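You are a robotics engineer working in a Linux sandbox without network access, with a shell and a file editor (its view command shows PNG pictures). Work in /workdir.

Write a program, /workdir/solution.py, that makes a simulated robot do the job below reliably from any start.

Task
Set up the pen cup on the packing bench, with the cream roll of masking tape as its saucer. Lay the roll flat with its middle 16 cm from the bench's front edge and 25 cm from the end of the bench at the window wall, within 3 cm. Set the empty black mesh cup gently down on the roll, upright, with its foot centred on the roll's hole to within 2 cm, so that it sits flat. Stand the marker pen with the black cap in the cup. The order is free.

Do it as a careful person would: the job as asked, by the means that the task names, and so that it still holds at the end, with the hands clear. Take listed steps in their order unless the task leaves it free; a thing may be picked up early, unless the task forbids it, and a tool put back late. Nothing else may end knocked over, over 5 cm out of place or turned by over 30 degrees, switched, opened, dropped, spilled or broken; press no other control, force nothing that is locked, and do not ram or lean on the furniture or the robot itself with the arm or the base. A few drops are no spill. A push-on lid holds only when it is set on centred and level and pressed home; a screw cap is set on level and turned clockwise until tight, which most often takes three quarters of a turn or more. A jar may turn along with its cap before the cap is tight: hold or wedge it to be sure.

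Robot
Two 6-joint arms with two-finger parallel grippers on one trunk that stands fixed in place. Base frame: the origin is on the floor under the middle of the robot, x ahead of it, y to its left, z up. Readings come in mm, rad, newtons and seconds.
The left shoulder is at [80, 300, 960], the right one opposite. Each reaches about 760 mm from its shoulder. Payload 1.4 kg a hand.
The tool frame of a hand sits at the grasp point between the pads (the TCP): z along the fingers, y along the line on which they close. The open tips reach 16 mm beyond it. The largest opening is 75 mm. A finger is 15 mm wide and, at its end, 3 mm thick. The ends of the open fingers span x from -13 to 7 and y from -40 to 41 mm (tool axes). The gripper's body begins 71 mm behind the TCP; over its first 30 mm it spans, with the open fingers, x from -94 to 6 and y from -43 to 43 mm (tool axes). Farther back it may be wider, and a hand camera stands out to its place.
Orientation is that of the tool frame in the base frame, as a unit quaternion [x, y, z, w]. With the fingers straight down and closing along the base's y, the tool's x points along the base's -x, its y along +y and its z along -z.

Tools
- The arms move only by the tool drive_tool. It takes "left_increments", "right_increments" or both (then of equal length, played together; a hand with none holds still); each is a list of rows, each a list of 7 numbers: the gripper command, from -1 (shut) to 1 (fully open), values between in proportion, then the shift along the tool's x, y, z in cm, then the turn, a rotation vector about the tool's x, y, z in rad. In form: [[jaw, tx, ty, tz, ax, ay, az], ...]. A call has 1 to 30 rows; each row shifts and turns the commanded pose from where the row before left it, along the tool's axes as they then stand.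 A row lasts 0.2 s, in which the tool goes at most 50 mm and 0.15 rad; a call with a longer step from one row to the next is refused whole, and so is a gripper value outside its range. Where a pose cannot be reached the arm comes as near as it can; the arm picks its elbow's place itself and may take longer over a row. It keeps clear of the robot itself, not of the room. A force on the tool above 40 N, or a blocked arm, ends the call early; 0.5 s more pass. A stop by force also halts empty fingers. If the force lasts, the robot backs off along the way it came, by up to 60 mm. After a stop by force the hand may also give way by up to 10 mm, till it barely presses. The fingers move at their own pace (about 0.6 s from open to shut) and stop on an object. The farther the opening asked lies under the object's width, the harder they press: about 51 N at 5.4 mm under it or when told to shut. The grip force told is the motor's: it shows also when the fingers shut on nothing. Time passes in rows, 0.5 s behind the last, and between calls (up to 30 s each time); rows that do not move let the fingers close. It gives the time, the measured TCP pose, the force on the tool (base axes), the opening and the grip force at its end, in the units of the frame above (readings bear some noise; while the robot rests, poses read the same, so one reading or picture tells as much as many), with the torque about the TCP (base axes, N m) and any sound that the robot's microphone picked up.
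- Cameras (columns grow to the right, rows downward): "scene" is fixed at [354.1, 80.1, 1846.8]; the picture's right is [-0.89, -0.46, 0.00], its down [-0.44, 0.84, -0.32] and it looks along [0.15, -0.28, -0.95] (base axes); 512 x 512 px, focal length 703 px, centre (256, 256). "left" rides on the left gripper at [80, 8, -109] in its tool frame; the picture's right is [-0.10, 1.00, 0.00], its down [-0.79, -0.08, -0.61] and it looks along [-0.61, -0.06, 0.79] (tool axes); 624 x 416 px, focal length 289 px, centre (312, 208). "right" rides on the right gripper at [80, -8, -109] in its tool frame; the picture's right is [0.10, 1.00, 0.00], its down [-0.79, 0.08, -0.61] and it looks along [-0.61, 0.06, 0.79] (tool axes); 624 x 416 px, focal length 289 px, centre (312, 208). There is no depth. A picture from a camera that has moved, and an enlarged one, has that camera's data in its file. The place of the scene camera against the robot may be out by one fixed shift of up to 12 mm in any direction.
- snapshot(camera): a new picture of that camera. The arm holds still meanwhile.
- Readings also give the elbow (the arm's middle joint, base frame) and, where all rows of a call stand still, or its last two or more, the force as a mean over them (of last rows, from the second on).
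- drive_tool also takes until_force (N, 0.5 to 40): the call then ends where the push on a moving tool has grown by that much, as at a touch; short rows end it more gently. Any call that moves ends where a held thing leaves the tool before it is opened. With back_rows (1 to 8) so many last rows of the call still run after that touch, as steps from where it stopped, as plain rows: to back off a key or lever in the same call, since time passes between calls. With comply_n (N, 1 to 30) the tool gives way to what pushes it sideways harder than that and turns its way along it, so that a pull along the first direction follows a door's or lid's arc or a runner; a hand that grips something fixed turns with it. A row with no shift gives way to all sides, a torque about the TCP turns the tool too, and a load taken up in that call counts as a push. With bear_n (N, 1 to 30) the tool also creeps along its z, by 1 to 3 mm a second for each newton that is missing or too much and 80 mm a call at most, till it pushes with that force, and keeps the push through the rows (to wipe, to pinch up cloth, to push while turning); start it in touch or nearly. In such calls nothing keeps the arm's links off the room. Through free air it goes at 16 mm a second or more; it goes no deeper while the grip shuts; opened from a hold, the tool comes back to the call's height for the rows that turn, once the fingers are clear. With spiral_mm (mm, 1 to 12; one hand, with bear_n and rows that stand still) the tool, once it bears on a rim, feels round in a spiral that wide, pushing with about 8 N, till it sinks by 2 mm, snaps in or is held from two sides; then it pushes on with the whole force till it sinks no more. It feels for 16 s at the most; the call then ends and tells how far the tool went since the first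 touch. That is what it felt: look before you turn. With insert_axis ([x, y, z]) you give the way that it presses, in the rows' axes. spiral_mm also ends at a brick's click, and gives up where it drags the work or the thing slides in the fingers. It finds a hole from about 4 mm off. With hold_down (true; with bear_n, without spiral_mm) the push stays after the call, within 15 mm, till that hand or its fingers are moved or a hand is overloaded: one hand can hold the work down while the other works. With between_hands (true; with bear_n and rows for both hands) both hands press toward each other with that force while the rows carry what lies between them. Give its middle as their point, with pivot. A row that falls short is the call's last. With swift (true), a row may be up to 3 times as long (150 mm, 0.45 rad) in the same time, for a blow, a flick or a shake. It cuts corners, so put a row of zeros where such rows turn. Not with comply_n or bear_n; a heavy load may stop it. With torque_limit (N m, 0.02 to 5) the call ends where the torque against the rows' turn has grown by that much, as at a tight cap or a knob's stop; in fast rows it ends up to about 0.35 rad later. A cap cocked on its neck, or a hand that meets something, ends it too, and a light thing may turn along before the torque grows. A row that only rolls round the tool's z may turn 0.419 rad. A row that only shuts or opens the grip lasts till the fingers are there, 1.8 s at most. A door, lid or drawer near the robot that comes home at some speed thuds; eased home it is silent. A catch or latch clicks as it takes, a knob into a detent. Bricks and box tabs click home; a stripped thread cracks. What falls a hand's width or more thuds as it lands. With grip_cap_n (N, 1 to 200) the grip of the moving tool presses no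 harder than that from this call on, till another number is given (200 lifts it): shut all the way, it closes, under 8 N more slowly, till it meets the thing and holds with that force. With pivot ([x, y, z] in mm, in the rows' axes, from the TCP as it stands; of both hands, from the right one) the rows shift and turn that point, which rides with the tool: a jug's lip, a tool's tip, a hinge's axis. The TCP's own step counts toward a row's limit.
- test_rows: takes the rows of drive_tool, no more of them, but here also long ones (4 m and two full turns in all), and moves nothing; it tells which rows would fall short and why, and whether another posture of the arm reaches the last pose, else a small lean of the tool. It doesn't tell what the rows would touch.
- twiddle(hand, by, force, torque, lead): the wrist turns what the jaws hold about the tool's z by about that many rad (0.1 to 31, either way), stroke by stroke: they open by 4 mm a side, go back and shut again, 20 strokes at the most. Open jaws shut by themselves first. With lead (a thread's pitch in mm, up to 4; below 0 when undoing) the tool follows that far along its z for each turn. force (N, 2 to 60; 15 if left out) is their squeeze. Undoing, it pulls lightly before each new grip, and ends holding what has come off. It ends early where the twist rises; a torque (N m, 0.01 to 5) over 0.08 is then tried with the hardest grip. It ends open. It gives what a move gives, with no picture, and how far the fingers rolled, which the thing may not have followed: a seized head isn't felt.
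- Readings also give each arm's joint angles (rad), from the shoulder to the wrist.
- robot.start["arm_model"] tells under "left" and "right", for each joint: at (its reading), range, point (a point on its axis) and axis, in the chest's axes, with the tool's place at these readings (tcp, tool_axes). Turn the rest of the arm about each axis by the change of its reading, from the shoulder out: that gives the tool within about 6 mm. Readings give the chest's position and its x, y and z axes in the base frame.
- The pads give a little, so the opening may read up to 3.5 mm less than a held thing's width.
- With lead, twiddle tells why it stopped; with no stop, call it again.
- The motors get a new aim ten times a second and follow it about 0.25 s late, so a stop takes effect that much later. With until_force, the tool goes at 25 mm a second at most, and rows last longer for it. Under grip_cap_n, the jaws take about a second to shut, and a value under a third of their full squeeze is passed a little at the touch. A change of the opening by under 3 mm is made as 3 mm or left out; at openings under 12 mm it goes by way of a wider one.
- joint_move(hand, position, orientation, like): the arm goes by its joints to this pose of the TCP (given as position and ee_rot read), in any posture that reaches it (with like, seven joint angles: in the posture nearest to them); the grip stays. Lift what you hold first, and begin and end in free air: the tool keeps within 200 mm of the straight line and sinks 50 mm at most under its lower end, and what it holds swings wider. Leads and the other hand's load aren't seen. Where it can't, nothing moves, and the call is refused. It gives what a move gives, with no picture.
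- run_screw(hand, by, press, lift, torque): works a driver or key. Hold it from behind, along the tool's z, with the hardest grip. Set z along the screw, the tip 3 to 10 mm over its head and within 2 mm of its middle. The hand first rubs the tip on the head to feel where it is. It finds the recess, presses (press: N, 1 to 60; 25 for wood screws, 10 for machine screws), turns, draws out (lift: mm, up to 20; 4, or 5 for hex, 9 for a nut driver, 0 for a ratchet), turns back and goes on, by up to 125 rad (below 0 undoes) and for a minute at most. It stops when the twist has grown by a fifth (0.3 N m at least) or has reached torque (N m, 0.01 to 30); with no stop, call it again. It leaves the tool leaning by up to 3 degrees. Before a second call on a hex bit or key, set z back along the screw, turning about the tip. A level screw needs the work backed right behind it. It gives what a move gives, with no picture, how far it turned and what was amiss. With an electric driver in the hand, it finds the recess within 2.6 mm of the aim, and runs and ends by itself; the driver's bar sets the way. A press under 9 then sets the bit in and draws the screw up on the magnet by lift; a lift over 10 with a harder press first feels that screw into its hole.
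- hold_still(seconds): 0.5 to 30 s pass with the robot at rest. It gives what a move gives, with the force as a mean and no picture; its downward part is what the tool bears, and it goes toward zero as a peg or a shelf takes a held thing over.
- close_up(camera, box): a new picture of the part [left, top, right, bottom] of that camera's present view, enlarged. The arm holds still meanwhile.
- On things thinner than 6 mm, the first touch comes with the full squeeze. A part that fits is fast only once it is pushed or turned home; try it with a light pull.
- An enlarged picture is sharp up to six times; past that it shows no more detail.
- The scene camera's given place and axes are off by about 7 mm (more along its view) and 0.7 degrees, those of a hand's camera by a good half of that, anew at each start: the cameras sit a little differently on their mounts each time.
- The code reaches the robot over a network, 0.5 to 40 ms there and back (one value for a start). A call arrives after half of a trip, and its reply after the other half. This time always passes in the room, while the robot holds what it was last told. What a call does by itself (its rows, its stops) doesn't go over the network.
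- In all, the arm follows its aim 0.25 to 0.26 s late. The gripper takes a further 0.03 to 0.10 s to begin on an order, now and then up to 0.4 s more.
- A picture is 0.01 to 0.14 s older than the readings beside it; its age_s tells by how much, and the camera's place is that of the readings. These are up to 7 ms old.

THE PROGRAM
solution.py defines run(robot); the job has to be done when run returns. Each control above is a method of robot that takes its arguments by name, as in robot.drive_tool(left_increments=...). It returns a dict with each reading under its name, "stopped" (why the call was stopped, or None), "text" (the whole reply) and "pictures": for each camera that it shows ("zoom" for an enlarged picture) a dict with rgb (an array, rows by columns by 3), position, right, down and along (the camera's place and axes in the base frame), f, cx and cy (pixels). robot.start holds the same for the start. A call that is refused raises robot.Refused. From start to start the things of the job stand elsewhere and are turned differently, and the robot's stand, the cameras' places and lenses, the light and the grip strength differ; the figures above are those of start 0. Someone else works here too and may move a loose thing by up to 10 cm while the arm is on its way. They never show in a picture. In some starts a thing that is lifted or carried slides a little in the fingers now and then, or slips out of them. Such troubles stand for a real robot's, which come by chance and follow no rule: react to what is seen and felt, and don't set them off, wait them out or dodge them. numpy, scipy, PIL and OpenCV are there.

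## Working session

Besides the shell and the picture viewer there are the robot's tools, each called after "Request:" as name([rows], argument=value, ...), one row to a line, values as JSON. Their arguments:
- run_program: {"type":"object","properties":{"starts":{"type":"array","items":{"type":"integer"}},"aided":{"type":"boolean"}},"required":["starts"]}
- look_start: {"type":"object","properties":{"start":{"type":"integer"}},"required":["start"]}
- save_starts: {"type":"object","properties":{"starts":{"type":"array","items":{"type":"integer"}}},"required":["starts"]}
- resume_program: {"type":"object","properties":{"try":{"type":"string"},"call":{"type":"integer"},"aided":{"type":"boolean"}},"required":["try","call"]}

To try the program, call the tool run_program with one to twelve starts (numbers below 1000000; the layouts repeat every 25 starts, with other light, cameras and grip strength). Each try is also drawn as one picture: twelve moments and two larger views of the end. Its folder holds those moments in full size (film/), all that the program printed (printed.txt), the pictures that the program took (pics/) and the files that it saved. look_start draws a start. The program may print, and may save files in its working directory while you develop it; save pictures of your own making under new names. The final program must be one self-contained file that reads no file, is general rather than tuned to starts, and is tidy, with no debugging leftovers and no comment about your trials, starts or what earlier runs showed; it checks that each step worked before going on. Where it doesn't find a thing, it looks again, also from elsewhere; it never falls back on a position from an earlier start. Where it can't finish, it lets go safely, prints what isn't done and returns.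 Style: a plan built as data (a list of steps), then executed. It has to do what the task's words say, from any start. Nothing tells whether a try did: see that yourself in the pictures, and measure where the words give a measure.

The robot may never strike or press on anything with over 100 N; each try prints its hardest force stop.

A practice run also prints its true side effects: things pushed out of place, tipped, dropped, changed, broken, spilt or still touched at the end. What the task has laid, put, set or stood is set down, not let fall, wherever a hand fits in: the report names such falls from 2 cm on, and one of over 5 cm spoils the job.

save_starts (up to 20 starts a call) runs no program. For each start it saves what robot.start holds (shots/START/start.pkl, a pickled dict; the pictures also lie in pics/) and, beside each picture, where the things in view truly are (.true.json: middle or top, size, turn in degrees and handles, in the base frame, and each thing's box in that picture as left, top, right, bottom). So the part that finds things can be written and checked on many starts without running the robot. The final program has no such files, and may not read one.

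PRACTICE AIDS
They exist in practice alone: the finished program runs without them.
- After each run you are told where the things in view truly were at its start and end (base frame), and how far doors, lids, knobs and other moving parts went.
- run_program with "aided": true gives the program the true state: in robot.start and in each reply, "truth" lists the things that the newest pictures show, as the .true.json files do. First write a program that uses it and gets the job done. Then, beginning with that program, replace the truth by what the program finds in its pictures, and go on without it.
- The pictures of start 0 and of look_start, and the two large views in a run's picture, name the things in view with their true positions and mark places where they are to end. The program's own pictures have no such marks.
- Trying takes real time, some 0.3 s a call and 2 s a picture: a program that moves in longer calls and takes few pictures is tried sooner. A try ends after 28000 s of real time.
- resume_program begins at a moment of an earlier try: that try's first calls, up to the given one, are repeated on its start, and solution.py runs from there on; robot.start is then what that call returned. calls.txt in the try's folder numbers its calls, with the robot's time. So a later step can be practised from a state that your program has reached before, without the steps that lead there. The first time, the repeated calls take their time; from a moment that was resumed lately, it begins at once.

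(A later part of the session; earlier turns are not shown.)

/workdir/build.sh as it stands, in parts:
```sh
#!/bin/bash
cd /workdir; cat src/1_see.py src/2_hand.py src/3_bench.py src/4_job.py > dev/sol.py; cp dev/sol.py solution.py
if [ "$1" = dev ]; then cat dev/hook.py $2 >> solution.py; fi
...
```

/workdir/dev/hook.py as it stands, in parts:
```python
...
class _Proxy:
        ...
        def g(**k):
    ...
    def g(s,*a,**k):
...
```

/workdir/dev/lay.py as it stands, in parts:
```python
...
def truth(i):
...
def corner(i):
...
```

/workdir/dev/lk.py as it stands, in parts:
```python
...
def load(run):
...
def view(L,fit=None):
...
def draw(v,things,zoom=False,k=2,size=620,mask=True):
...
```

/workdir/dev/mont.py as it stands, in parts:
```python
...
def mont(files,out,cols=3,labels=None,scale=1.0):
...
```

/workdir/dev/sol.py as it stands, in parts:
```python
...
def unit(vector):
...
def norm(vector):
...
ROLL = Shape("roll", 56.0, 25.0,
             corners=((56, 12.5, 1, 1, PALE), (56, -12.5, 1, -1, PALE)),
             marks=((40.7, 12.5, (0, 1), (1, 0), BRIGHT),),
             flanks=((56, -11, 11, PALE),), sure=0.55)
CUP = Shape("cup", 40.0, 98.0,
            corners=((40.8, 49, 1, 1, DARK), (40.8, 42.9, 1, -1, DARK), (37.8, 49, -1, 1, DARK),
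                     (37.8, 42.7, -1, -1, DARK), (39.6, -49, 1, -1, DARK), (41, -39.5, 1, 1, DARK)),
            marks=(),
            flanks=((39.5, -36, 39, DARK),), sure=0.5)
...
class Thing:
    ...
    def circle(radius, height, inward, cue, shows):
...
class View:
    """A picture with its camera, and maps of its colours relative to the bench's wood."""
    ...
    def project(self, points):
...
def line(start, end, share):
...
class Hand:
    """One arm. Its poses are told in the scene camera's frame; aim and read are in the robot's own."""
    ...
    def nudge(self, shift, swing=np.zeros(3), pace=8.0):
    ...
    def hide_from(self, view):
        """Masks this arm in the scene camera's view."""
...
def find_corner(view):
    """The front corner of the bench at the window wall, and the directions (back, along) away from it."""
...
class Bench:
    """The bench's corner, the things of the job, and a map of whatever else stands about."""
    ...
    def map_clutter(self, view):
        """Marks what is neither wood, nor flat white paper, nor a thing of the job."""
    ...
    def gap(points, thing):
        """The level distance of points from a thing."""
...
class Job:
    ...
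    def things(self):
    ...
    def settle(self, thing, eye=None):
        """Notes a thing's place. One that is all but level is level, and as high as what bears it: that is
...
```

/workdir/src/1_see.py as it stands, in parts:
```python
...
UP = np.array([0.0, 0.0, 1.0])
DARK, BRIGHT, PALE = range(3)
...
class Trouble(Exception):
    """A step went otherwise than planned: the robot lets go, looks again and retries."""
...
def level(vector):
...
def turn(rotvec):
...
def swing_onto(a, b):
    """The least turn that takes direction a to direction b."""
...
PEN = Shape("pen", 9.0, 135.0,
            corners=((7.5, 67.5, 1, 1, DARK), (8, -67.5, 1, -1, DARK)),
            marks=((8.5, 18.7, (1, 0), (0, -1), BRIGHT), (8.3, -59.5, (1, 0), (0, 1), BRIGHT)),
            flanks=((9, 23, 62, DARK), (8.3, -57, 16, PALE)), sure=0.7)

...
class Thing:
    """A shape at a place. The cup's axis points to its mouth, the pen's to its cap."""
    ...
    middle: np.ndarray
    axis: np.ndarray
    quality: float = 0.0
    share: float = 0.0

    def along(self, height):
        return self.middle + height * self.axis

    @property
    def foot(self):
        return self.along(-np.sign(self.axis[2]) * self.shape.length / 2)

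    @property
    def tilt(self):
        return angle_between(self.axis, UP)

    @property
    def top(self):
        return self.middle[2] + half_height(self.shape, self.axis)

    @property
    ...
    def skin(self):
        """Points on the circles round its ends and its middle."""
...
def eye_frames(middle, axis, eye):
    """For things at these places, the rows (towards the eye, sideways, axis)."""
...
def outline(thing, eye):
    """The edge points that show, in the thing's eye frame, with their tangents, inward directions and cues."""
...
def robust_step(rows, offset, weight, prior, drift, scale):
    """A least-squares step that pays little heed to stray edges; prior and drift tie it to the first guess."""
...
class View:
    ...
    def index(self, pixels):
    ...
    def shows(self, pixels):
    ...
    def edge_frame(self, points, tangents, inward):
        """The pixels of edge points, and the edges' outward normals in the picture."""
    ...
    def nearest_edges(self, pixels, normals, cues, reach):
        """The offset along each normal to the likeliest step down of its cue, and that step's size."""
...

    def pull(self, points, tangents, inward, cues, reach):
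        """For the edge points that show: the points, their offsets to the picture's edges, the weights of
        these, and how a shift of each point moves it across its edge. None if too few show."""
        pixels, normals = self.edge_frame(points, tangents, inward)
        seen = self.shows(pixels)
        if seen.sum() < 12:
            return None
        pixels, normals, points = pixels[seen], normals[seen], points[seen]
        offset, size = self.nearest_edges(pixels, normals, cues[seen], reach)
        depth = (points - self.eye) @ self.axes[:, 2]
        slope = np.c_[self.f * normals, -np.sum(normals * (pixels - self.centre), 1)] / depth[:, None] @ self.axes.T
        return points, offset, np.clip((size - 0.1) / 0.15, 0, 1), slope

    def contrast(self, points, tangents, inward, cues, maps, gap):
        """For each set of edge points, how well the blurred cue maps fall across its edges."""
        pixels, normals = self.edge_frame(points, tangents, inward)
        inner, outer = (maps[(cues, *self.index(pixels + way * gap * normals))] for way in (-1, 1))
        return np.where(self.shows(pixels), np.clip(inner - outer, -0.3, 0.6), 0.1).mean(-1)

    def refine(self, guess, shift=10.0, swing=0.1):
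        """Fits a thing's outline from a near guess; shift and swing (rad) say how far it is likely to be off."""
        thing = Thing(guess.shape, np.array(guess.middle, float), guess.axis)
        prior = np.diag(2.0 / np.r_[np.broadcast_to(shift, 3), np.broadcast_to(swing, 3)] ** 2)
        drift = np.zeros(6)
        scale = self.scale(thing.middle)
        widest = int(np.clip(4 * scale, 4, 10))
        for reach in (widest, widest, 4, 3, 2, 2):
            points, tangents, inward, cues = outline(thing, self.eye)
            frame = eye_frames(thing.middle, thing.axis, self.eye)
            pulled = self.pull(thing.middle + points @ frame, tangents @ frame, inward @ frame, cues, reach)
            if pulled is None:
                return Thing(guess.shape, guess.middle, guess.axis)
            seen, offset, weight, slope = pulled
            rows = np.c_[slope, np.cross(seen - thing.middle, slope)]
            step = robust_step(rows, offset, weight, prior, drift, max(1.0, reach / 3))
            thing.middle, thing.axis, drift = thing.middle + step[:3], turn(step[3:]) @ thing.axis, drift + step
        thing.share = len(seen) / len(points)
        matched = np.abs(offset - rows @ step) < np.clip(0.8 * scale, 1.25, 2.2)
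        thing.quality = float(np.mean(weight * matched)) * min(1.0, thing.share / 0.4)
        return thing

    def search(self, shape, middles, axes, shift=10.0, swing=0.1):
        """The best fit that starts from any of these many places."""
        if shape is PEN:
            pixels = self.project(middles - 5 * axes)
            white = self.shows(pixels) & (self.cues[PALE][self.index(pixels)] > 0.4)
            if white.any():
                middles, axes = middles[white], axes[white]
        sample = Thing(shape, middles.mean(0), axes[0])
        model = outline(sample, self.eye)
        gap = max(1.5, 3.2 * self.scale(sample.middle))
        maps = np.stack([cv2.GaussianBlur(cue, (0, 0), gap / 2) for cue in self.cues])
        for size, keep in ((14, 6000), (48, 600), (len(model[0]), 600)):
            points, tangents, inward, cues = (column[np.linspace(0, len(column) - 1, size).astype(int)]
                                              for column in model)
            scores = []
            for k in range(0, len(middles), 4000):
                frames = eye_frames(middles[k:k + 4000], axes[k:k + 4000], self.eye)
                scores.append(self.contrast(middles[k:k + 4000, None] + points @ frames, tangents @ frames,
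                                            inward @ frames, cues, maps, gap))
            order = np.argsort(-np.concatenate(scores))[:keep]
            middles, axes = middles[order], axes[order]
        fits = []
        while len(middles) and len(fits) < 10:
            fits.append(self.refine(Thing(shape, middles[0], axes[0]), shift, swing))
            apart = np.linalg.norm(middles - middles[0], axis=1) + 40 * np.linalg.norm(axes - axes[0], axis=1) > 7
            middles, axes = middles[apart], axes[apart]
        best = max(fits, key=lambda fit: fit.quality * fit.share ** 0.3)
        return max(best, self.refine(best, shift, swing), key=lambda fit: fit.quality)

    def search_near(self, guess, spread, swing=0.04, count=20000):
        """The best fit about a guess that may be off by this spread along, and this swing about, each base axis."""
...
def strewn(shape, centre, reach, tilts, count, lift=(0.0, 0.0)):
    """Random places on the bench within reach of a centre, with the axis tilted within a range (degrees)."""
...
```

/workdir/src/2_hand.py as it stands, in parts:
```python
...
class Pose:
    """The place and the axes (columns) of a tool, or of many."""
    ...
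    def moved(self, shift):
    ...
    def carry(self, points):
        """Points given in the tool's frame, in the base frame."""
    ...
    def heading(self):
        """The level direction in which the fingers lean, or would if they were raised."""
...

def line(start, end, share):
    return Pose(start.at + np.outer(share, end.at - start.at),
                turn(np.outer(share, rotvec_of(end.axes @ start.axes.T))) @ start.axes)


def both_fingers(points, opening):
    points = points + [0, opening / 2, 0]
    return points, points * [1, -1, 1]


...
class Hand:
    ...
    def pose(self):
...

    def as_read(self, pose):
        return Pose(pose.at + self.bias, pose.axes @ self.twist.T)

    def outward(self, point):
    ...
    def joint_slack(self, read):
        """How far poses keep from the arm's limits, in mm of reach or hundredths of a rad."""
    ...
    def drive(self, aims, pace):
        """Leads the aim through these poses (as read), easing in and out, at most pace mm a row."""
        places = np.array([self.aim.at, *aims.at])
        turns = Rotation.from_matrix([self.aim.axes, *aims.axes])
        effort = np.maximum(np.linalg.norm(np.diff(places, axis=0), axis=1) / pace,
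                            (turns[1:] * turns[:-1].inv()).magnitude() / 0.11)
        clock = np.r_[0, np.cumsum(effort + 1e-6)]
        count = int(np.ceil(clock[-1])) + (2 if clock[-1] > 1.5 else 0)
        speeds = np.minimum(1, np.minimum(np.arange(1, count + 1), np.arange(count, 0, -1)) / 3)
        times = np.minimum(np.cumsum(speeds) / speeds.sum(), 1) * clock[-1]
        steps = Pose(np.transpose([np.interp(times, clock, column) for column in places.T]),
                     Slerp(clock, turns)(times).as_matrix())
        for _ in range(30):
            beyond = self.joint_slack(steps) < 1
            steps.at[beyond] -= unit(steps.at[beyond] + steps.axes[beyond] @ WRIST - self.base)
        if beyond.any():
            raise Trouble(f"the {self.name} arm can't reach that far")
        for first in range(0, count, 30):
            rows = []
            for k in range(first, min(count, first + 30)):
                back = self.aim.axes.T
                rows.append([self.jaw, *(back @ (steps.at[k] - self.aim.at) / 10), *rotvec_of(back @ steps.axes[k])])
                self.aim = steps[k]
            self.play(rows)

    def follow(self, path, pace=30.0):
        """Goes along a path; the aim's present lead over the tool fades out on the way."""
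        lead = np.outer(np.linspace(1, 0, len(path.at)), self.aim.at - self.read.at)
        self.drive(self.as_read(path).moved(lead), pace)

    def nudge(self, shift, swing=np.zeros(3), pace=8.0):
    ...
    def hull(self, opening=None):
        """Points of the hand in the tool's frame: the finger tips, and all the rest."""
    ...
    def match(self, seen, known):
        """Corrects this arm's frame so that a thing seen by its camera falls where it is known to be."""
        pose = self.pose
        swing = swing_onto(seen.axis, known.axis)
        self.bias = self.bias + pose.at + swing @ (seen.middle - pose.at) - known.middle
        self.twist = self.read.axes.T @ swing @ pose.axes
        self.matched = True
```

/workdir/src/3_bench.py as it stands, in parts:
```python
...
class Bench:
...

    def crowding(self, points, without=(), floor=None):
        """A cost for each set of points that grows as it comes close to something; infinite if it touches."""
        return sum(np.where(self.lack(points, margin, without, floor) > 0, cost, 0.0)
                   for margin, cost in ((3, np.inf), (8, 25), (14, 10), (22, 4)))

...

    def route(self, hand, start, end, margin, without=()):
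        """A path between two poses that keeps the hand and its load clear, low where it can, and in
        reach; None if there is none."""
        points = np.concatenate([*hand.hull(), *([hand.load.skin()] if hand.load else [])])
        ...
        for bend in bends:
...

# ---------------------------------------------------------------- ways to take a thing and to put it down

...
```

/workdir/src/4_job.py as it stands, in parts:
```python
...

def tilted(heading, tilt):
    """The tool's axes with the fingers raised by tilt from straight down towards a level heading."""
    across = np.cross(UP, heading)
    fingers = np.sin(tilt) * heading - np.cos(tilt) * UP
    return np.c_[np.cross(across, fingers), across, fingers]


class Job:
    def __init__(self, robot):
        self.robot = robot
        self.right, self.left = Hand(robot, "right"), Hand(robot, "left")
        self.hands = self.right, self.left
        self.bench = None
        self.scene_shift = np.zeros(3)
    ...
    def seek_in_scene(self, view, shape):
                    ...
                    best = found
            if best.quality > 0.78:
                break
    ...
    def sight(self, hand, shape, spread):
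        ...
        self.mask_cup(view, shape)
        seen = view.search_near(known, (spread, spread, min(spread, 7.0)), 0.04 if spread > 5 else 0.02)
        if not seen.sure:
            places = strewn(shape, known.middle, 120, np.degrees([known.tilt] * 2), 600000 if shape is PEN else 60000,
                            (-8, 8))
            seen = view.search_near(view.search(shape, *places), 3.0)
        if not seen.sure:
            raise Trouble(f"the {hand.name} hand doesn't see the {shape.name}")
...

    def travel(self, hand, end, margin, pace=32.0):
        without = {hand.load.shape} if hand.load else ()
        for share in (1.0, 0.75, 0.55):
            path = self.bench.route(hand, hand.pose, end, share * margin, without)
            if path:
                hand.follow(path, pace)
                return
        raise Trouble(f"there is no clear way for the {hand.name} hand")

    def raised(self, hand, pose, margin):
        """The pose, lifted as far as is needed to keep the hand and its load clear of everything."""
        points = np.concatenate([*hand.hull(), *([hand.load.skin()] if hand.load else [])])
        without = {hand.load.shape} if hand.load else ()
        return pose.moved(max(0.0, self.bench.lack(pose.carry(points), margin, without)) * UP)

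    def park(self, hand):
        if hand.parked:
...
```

View /workdir/view/a.png

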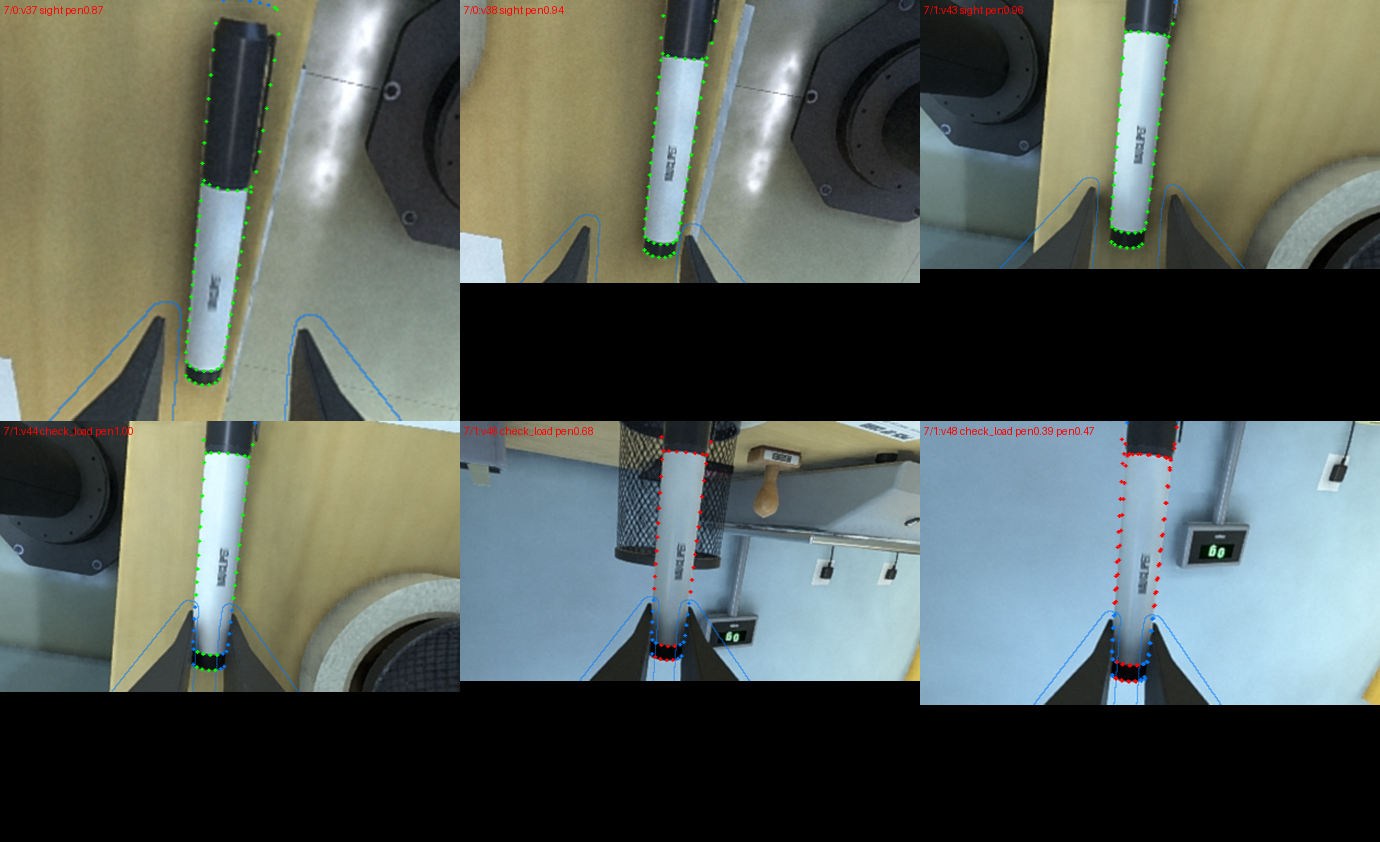

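```bash
cd /workdir; python3 - <<'E'
import sys; sys.path.insert(0,'dev')
from lk import *
from sol import *
ims=[]
for run in ('7/0','7/1'):
  for i,L in enumerate(load(run)[:14]):
    fs=[f for f in L['fits'] if f['shape']=='pen']
    if fs and L['pic']['f']>2000:
        f=fs[-1]; v=view(L,f); m=v.eye+(f['middle']-v.eye)*(859-v.eye[2])/(f['middle'][2]-v.eye[2]); a=f['axis']
        side=unit(np.cross(a,v.eye-m)); k=9
        u,w=np.meshgrid(np.arange(-75*k,75*k)/k,np.arange(-20*k,20*k)/k)
        px=v.project(m+u[...,None]*a+w[...,None]*side).astype(np.float32)
        im=cv2.remap(v.rgb,px,None,cv2.INTER_CUBIC); im=(255*(im/255.)**0.7).astype(np.uint8)
        for x in range(-70,71,5): cv2.line(im,((x+75)*k,0),((x+75)*k,40 if x%10==0 else 20),(255,0,0)); 
        for x in range(-70,71,10): cv2.putText(im,str(x),((x+75)*k-10,55),0,0.4,(255,0,0))
        for y in (-9,-8,8,9):
            for x in range(0,150*k,30): cv2.circle(im,(x,(y+20)*k),1,(0,255,0),-1)
        ims.append(im); print(run,i,(v.eye-m)@a/norm(v.eye-m))
mont(ims,'view/a.png',1)
E
```

```text
7/0 9 -0.12071914184145456
7/1 11 -0.028665720417945444
```

View /workdir/view/a.png

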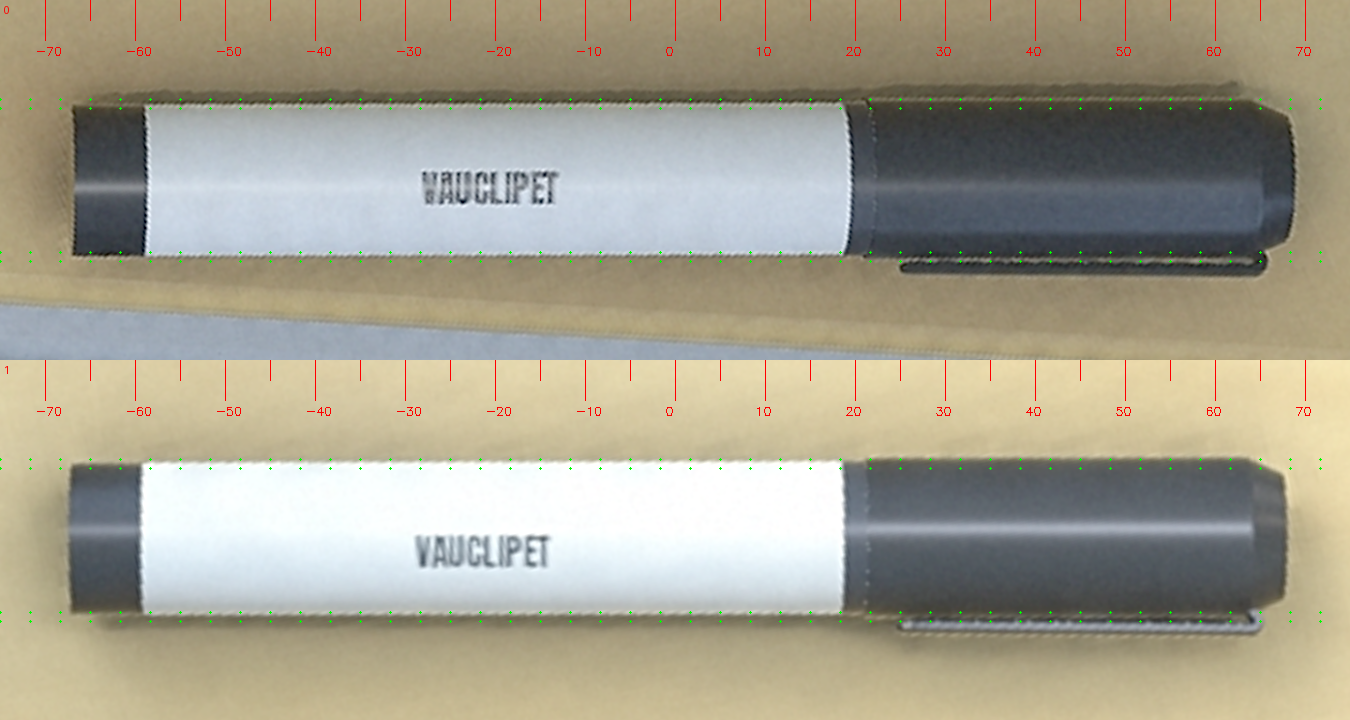

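```bash
cd /workdir
python3 - <<'E'
s=open('src/1_see.py').read()
s=s.replace('''             corners=((7.5, 67.5, 1, 1, DARK), (8, -67.5, 1, -1, DARK)),'''[1:],'''            corners=((7.2, 67.5, 1, 1, DARK), (8.2, -67.5, 1, -1, DARK)),''')
s=s.replace("flanks=((9, 23, 62, DARK), (8.3, -57, 16, PALE))","flanks=((8.8, 22, 62, DARK), (8.4, -57, 16, PALE))")
old=s[s.index("    def pull(self"):s.index("    def contrast(")]
new='''    def pull(self, points, tangents, inward, cues, reach):
        """Which edge points show; for these their offsets to the picture's edges, the weights of the offsets,
        and how a shift of each point moves it across its edge. None if too few show."""
        pixels, normals = self.edge_frame(points, tangents, inward)
        seen = self.shows(pixels)
        if seen.sum() < 12:
            return None
        pixels, normals = pixels[seen], normals[seen]
        offset, size = self.nearest_edges(pixels, normals, cues[seen], reach)
        depth = (points[seen] - self.eye) @ self.axes[:, 2]
        slope = np.c_[self.f * normals, -np.sum(normals * (pixels - self.centre), 1)] / depth[:, None] @ self.axes.T
        return seen, offset, np.clip((size - 0.1) / 0.15, 0, 1), slope

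'''
s=s.replace(old,new)
old=s[s.index("    def refine(self"):s.index("    def search(self")]
new='''    def refine(self, guess, shift=10.0, swing=0.1):
        """Fits a thing's outline from a near guess; shift and swing (rad) say how far it is likely to be off.
        Shadow and glare blur the flanks, so their width is left a little free."""
        thing = Thing(guess.shape, np.array(guess.middle, float), guess.axis)
        scale = self.scale(thing.middle)
        prior = np.diag(2.0 / np.r_[np.broadcast_to(shift, 3), np.broadcast_to(swing, 3), scale, scale] ** 2)
        drift = np.zeros(8)
        widest = int(np.clip(4 * scale, 4, 10))
        for reach in (widest, widest, 4, 3, 3, 3):
            points, tangents, inward, cues = outline(thing, self.eye)
            frame = eye_frames(thing.middle, thing.axis, self.eye)
            pulled = self.pull(thing.middle + points @ frame, tangents @ frame, inward @ frame, cues, reach)
            if pulled is None:
                return Thing(guess.shape, guess.middle, guess.axis)
            seen, offset, weight, slope = pulled
            flanks = tangents[seen, 2:] * (cues[seen, None] == [DARK, PALE])
            rows = np.c_[slope, np.cross(points[seen] @ frame, slope), flanks]
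            step = robust_step(rows, offset, weight, prior, drift, max(1.0, reach / 3))
            thing.middle, thing.axis = thing.middle + step[:3], turn(step[3:6]) @ thing.axis
            drift[:6] += step[:6]
        thing.share = seen.mean()
        matched = np.abs(offset - rows @ step) < np.clip(0.8 * scale, 1.25, 2.2)
        thing.quality = float(np.mean(weight * matched)) * min(1.0, thing.share / 0.4)
        return thing

'''
s=s.replace(old,new)
open('src/1_see.py','w').write(s)

s=open('src/2_hand.py').read()
s=s.replace('''        """Goes along a path; the aim's present lead over the tool fades out on the way."""
        lead = np.outer(np.linspace(1, 0, len(path.at)), self.aim.at - self.read.at)
        self.drive(self.as_read(path).moved(lead), pace)
''','''        self.drive(self.as_read(path), pace)
''')
s=s.replace('''    def as_read(self, pose):''','''    @property
    def aimed(self):
        return Pose(self.aim.at - self.bias, self.aim.axes @ self.twist)

    def as_read(self, pose):''')
s=s.replace('''        for _ in range(30):
            beyond = self.joint_slack(steps) < 1
''','''        least = min(1.0, self.joint_slack(self.aim) - 0.1)
        for _ in range(30):
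            beyond = self.joint_slack(steps) < least
''')
s=s.replace('''        swing = swing_onto(seen.axis, known.axis)
''','''        lying = abs(known.axis[2]) < 0.5
        swing = swing_onto(*(level(thing.axis) if lying else thing.axis for thing in (seen, known)))
''')
old=s[s.index("def line(start"):s.index("def both_fingers")]
new='''def tilted(heading, tilt):
    """The tool's axes with the fingers raised by tilt from straight down towards a level heading."""
    across = np.cross(UP, heading)
    fingers = np.sin(tilt) * heading - np.cos(tilt) * UP
    return np.c_[np.cross(across, fingers), across, fingers]


def turning(stages, share):
    """The axes at these shares of an even turn through the stages."""
    return Slerp(np.linspace(0, 1, len(stages)), Rotation.from_matrix(stages))(share).as_matrix()


'''
s=s.replace(old,new)
open('src/2_hand.py','w').write(s)

s=open('src/3_bench.py').read()
old=s[s.index("    def route(self"):s.index("# ---------------------------------------------------------------- ways to take")]
new='''    def route(self, hand, end, margin):
        """A path to a pose that keeps the hand and its load clear, low where it can, and in reach; None if
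        there is none."""
        start, share = hand.aimed, np.linspace(0, 1, 25)
        out = hand.outward((start.at + end.at) / 2)
        aside = np.cross(UP, out)
        bends = [a * out + b * aside + c * UP for a in (0, -60, -120, 60) for b in (0, -80, 80) for c in (0, -30)]
        turns = [turning([start.axes, end.axes], share ** timing) for timing in (1.0, 0.5, 2.0)]
        turns.append(turning([start.axes, tilted(out, 0.6), end.axes], share))
        least, best = min(2.0, hand.slack(start) - 0.1), (np.inf, None)
        for bend in bends:
            places = start.at + np.outer(share, end.at - start.at) + np.outer(np.sin(np.pi * share), bend)
            run = np.r_[0, np.cumsum(np.linalg.norm(np.diff(level(places), axis=0), axis=1) + 2)]
            for rank, axes in enumerate(turns):
                lack = np.maximum(self.lack_of(hand, Pose(places, axes), margin), 0)
                lift = (lack - 1.2 * np.abs(run[:, None] - run)).max(1)
                path = Pose(places + np.outer(lift, UP), axes)
                slack = hand.slack(path).min()
                cost = run[-1] + 4 * lift.max() + 60 * lift[[0, -1]].any() + 5 * max(0, 8 - slack) + 15 * rank
                if slack > least and cost < best[0]:
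                    best = cost, Pose(np.array([*path.at, end.at]), np.array([*axes, end.axes]))
        return best[1]


'''
s=s.replace(old,new)
s=s.replace('''    def crowding(self''','''    def lack_of(self, hand, pose, margin):
        """The same for a hand with its load."""
        points = np.concatenate([*hand.hull(), *([hand.load.skin()] if hand.load else [])])
        return self.lack(pose.carry(points), margin, [hand.load.shape] if hand.load else [])

    def crowding(self''')
open('src/3_bench.py','w').write(s)

s=open('src/4_job.py').read()
old=s[s.index("def tilted("):s.index("class Job:")]
s=s.replace(old,"")
old=s[s.index("    def travel(self"):s.index("    def park(")]
new='''    def travel(self, hand, end, margin, pace=32.0):
        for share in (1.0, 0.75, 0.55):
            path = self.bench.route(hand, end, share * margin)
            if path:
                hand.follow(path, pace)
                return
        raise Trouble(f"there is no clear way for the {hand.name} hand")

    def raised(self, hand, pose, margin):
        """The pose, lifted as far as is needed to keep the hand and its load clear of everything."""
        return pose.moved(max(0.0, self.bench.lack_of(hand, pose, margin)) * UP)

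'''
s=s.replace(old,new)
s=s.replace("if best.quality > 0.78:","if best.quality > shape.sure + 0.17:")
s=s.replace('''        seen = view.search_near(known, (spread, spread, min(spread, 7.0)), 0.04 if spread > 5 else 0.02)
        if not seen.sure:
            places = strewn(shape, known.middle, 120, np.degrees([known.tilt] * 2), 600000 if shape is PEN else 60000,
                            (-8, 8))
            seen = view.search_near(view.search(shape, *places), 3.0)
''','''        swing = (0.004, 0.004, 0.04) if shape is PEN else 0.03
        seen = view.search_near(known, (spread, spread, min(spread, 7.0)), swing)
        if not seen.sure:
            tilts, count = np.degrees([known.tilt] * 2), 600000 if shape is PEN else 60000
            rough = view.search(shape, *strewn(shape, known.middle, 120, tilts, count, (-8, 8)), swing=swing)
            seen = view.search_near(rough, 3.0, swing)
''')
open('src/4_job.py','w').write(s)
E
./build.sh dev
cat > dev/t4.py <<'E'
import sys; sys.path.insert(0,'/workdir/dev')
from lk import *
from sol import *
np.set_printoptions(precision=2,suppress=True,linewidth=200)
ims=[]
for run,idx in (('7/0',(37,38)),('7/1',(41,42,43,44,46,48))):
    Ls=load(run)
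    for i in idx:
        f=Ls[i]['fits'][0]; v=view(Ls[i],f); g=Thing(PEN,*f['guess'])
        out=[]
        for sw in ((0.004,0.004,0.04),0.04):
            t=v.search_near(g,5.0,sw); out.append(t)
            print(run,i,'butt',t.along(-44)-g.along(-44),t.axis,round(t.quality,2))
        ims.append(draw(v,[(out[0],(255,0,0)),(out[1],(0,255,0))],True,size=345))
mont(ims,'view/a.png',4)
E
python3 dev/t4.py
```

```text
1420 solution.py
7/0 37 butt [ 2.77  5.21 -5.98] [ 0.03 -1.    0.  ] 0.97
7/0 37 butt [ 2.77  5.25 -6.01] [ 0.03 -1.   -0.  ] 0.98
7/0 38 butt [-1.13  3.43 -9.13] [ 0.08 -1.    0.  ] 0.98
7/0 38 butt [ -0.92   4.25 -10.83] [ 0.09 -0.99 -0.05] 0.98
7/1 41 butt [-3.2   0.58 -6.63] [-0.06  1.   -0.  ] 0.98
7/1 41 butt [-3.35  0.89 -5.49] [-0.07  1.    0.04] 1.0
7/1 42 butt [ 0.35 -0.24 -3.63] [-0.07  1.   -0.01] 0.99
7/1 42 butt [ 0.32 -0.13 -3.25] [-0.07  1.    0.02] 0.99
7/1 43 butt [-0.62  3.28 -3.3 ] [-0.08  1.   -0.  ] 0.96
7/1 43 butt [-0.61  3.36 -3.53] [-0.08  0.99 -0.07] 1.0
7/1 44 butt [ 5.49  3.66 -0.44] [-0.08  1.   -0.01] 1.0
7/1 44 butt [ 5.47  3.7  -0.59] [-0.07  1.   -0.06] 1.0
7/1 46 butt [-1.04 -1.09 -1.84] [ 0.05  0.03 -1.  ] 0.81
7/1 46 butt [-0.78 -1.29 -1.88] [ 0.08  0.04 -1.  ] 0.8
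7/1 48 butt [ 0.28 -0.19  0.26] [ 0.05  0.01 -1.  ] 0.42
7/1 48 butt [0.89 0.37 0.42] [ 0.16  0.08 -0.98] 0.49
```

View /workdir/view/a.png

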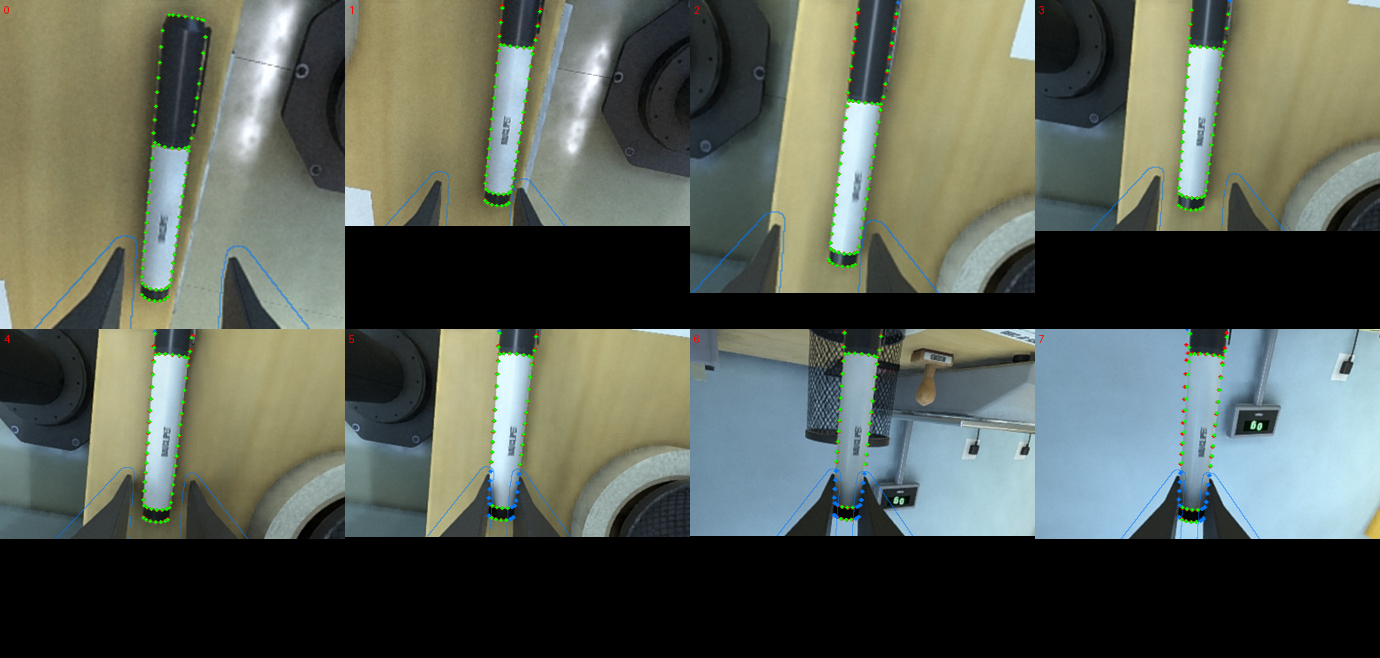

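```bash
cd /workdir; cat dev/lay.py; cat > dev/fake.py <<'E'
"""offline planner test: perfect readings, perception replaced by truth"""
import sys,pickle,io,contextlib,time; sys.path.insert(0,'/workdir/dev')
import sol,lay,numpy as np
from sol import *
from multiprocessing import Pool
np.set_printoptions(precision=1,suppress=True,linewidth=200)
NAME={ROLL:'masking tape',CUP:'pen pot',PEN:'marker pen'}
class R:
    class Refused(Exception): pass
    def __init__(s,i): s.start=pickle.load(open(f'/workdir/shots/{i}/start.pkl','rb'))
    def snapshot(s,camera): return s.start
W={}; LOG=[]
def play(s,rows):
    s.read=s.aim; s.parked=False; LOG.append(len(rows))
    if s.jaw>-0.99: s.opening=(s.jaw+1)*37.5
    elif s.load is None: s.opening={ROLL:18,CUP:5,PEN:16}[W['target']]
Hand.play=play
def sink(s,pose,beyond):
    s.nudge(pose.at-s.pose.at); return 0.0 if beyond else None
Hand.sink=sink
Hand.find_mount=lambda s,v:None
def survey(s):
    for h in s.hands: s.park(h)
    if s.bench is None:
        v=View(s.robot.start['pictures']['scene'])
        s.bench=Bench(*find_corner(v)); off=W['off']=s.bench.corner-np.r_[W['corner'],850]
        for h in s.hands: h.read=h.aim=h.read; h.bias=-off+W['rng'].normal(size=3)*4; h.twist=turn(W['rng'].normal(size=3)*0.025)
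        for sh,t in W['orig'].items(): s.things[sh]=Thing(sh,t.middle+off,t.axis)
        for h in s.hands:
            k=h.read; h.read=W['start'][h.name]; h.hide_from(v); h.read=k
        s.bench.map_clutter(v)
        for sh,t in W['th'].items(): s.things[sh]=Thing(sh,t.middle+off,t.axis)
    s.pen_stands=abs(s.things[PEN].axis[2])>0.7
    for sh in (ROLL,CUP,PEN): s.settle(s.things[sh])
Job.survey=survey
Job.recheck=lambda s,sh:set(sh)
def home_in(s,hand,shape,*a):
    W['target']=shape; hand.matched=True; return True
Job.home_in=home_in
Job.check_load=lambda s,h:None
_ch=Job.choose
def choose(s,shape,*a):
    r=_ch(s,shape,*a); W['ch'][shape.name]=r[0] and (r[0].name[0],round(np.degrees(r[1].tilt)),round(np.degrees(r[1].turn)),r[1].side); return r
Job.choose=choose
def one(a):
    i,seed=a; rng=np.random.default_rng(seed*100+i); W.clear(); LOG.clear(); T=lay.truth(i); c=np.array(lay.corner(i),float)[:2]
    th={}
    for sh,n in NAME.items():
        y=np.radians(T[n]['yaw']); th[sh]=Thing(sh,np.array(T[n]['centre']),np.array([np.cos(y),np.sin(y),0]) if sh is PEN else UP)
    W['orig']=dict(th); mv=''
    if seed:
        sh=[ROLL,CUP,PEN][seed%3]
        for _ in range(1000):
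            d=unit(level(rng.normal(size=3)))*rng.uniform(40,100); t=Thing(sh,th[sh].middle+d,turn(UP*rng.uniform(-.6,.6))@th[sh].axis)
            sk=t.skin()
            if (sk[:,:2]-c).min()>5 and all(Bench.gap(sk,o).min()>5 for k,o in th.items() if k is not sh) and norm(t.middle[:2]-c-[300,450])>100 and norm(t.middle[:2]-c-[460,120])>110 and (sk[:,1]-c[1]).max()<470: break
        th[sh]=t; mv=f"{sh.name}->{t.middle[:2]-c}"
    r=R(i); W.update(th=th,corner=c,rng=rng,ch={})
    W['start']={n:Pose(np.array(r.start[n+'_position']),Rotation.from_quat(r.start[n+'_ee_rot']).as_matrix()) for n in ('left','right')}
    o=io.StringIO(); t0=time.time()
    with contextlib.redirect_stdout(o):
        try: run(r)
        except Exception:
            import traceback; print(traceback.format_exc())
    L=o.getvalue().strip().split('\n')
    return i,seed,mv,L,dict(W['ch']),sum(LOG),time.time()-t0
if __name__=='__main__':
    seeds=range(int(sys.argv[1]),int(sys.argv[2])); ii=[int(x) for x in sys.argv[3:]] or range(25)
    bad=0
    with Pool(2) as p:
        for i,seed,mv,L,ch,rows,dt in p.imap(one,[(i,s) for s in seeds for i in ii]):
            bad+=L[-1]!='all done'
            if len(L)!=4 or seed==0: print(i,seed,mv,list(ch.values()),rows,f"{dt:.0f}s",'' if len(L)==4 else ' | '.join(L)[:600],flush=True)
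    print('bad',bad)
E
time python3 dev/fake.py 0 1
```

```text
import json,numpy as np
def truth(i):
    T={}
    for c in ('scene','left','right'):
        for t in json.load(open(f'/workdir/shots/{i}/pics/000_{c}.true.json'))['things']: T[t['name']]=t
    return T
def corner(i):
    T=truth(i); s=T['pick-up card']['centre'] if 'pick-up card' in T else None
    return np.array([s[0]-530+390,s[1]-130-300])
0 0  [('r', 30, 20, 1), ('r', 46, 20, 1), ('r', 2, 8, 1)] 302 2s 
1 0  [('r', 30, 20, 1), ('r', 40, 20, 1), ('r', 10, 0, 1)] 299 2s 
2 0  [('r', 30, 40, 1), ('r', 38, 10, 1), ('l', 10, 0, 1)] 304 2s 
3 0  [('r', 30, 20, 1), ('r', 68, 20, -1), ('r', 18, 0, 1)] 303 2s 
4 0  [('r', 30, 30, 1), ('r', 58, 20, 1), ('r', 2, 4, 1)] 304 2s 
5 0  [('r', 30, 10, 1), ('r', 64, 50, 1), ('l', 10, 0, 1)] 303 2s 
6 0  [('r', 30, 10, 1), ('r', 54, 30, 1), ('r', 10, 0, 1)] 303 2s 
7 0  [('r', 30, 20, 1), ('r', 72, 30, -1), ('l', 6, -12, 1)] 305 2s 
8 0  [('r', 30, 20, 1), ('r', 56, 30, 1), ('l', 30, 0, 1)] 282 4s lay the roll at its place | set the cup on the roll | stand the pen in the cup | there is no clear way for the left hand | stand the pen in the cup | there is no clear way for the left hand | stand the pen in the cup | there is no clear way for the left hand | stand the pen in the cup | there is no clear way for the left hand | stand the pen in the cup | there is no clear way for the left hand | stand the pen in the cup | there is no clear way for the left hand | stand the pen in the cup | there is no clear way for the left hand | not done: stand the pen in the cup
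9 0  [('r', 30, 20, 1), ('r', 64, 30, 1), ('r', 10, 0, 1)] 304 2s 
10 0  [('r', 30, 10, 1), ('r', 42, 30, 1), ('r', 6, 12, -1)] 308 2s 
11 0  [('r', 30, 20, 1), ('r', 58, 30, 1), ('r', 10, 0, 1)] 303 2s 
12 0  [('r', 30, 20, 1), ('r', 50, 20, 1), ('l', 10, 0, 1)] 308 2s 
13 0  [('r', 30, 10, 1), ('r', 52, 30, 1), ('r', 2, 0, 1)] 300 2s 
14 0  [('r', 30, 20, 1), ('r', 44, 10, 1), ('r', 10, 0, 1)] 300 2s 
15 0  [('r', 30, 20, 1), ('r', 50, 10, 1), ('l', 10, 0, 1)] 307 2s 
16 0  [('r', 30, 10, 1), ('r', 50, 20, 1), ('r', 10, 0, 1)] 299 2s 
17 0  [('r', 30, 30, 1), ('r', 42, 20, 1), ('r', 2, 8, 1)] 299 2s 
18 0  [('r', 30, 20, 1), ('r', 40, 20, 1), ('l', 10, 0, 1)] 302 2s 
19 0  [('r', 30, 20, 1), ('r', 60, 30, 1), ('l', 10, 0, 1)] 300 2s 
20 0  [('r', 30, 20, 1), ('r', 38, 20, 1), ('r', 6, 16, 1)] 306 2s 
21 0  [('r', 30, 30, 1), ('r', 38, 10, 1), ('l', 6, -12, 1)] 294 2s 
22 0  [('r', 30, 20, 1), ('r', 48, 10, 1), ('r', 10, -4, 1)] 307 2s 
23 0  [('r', 30, 30, 1), ('r', 42, 40, 1), ('l', 10, 0, 1)] 302 2s 
24 0  [('r', 30, 20, 1), ('r', 60, 30, 1), ('r', 10, 0, 1)] 304 2s 
bad 1
real	0m24.794s
user	0m48.541s
sys	0m0.321s
```

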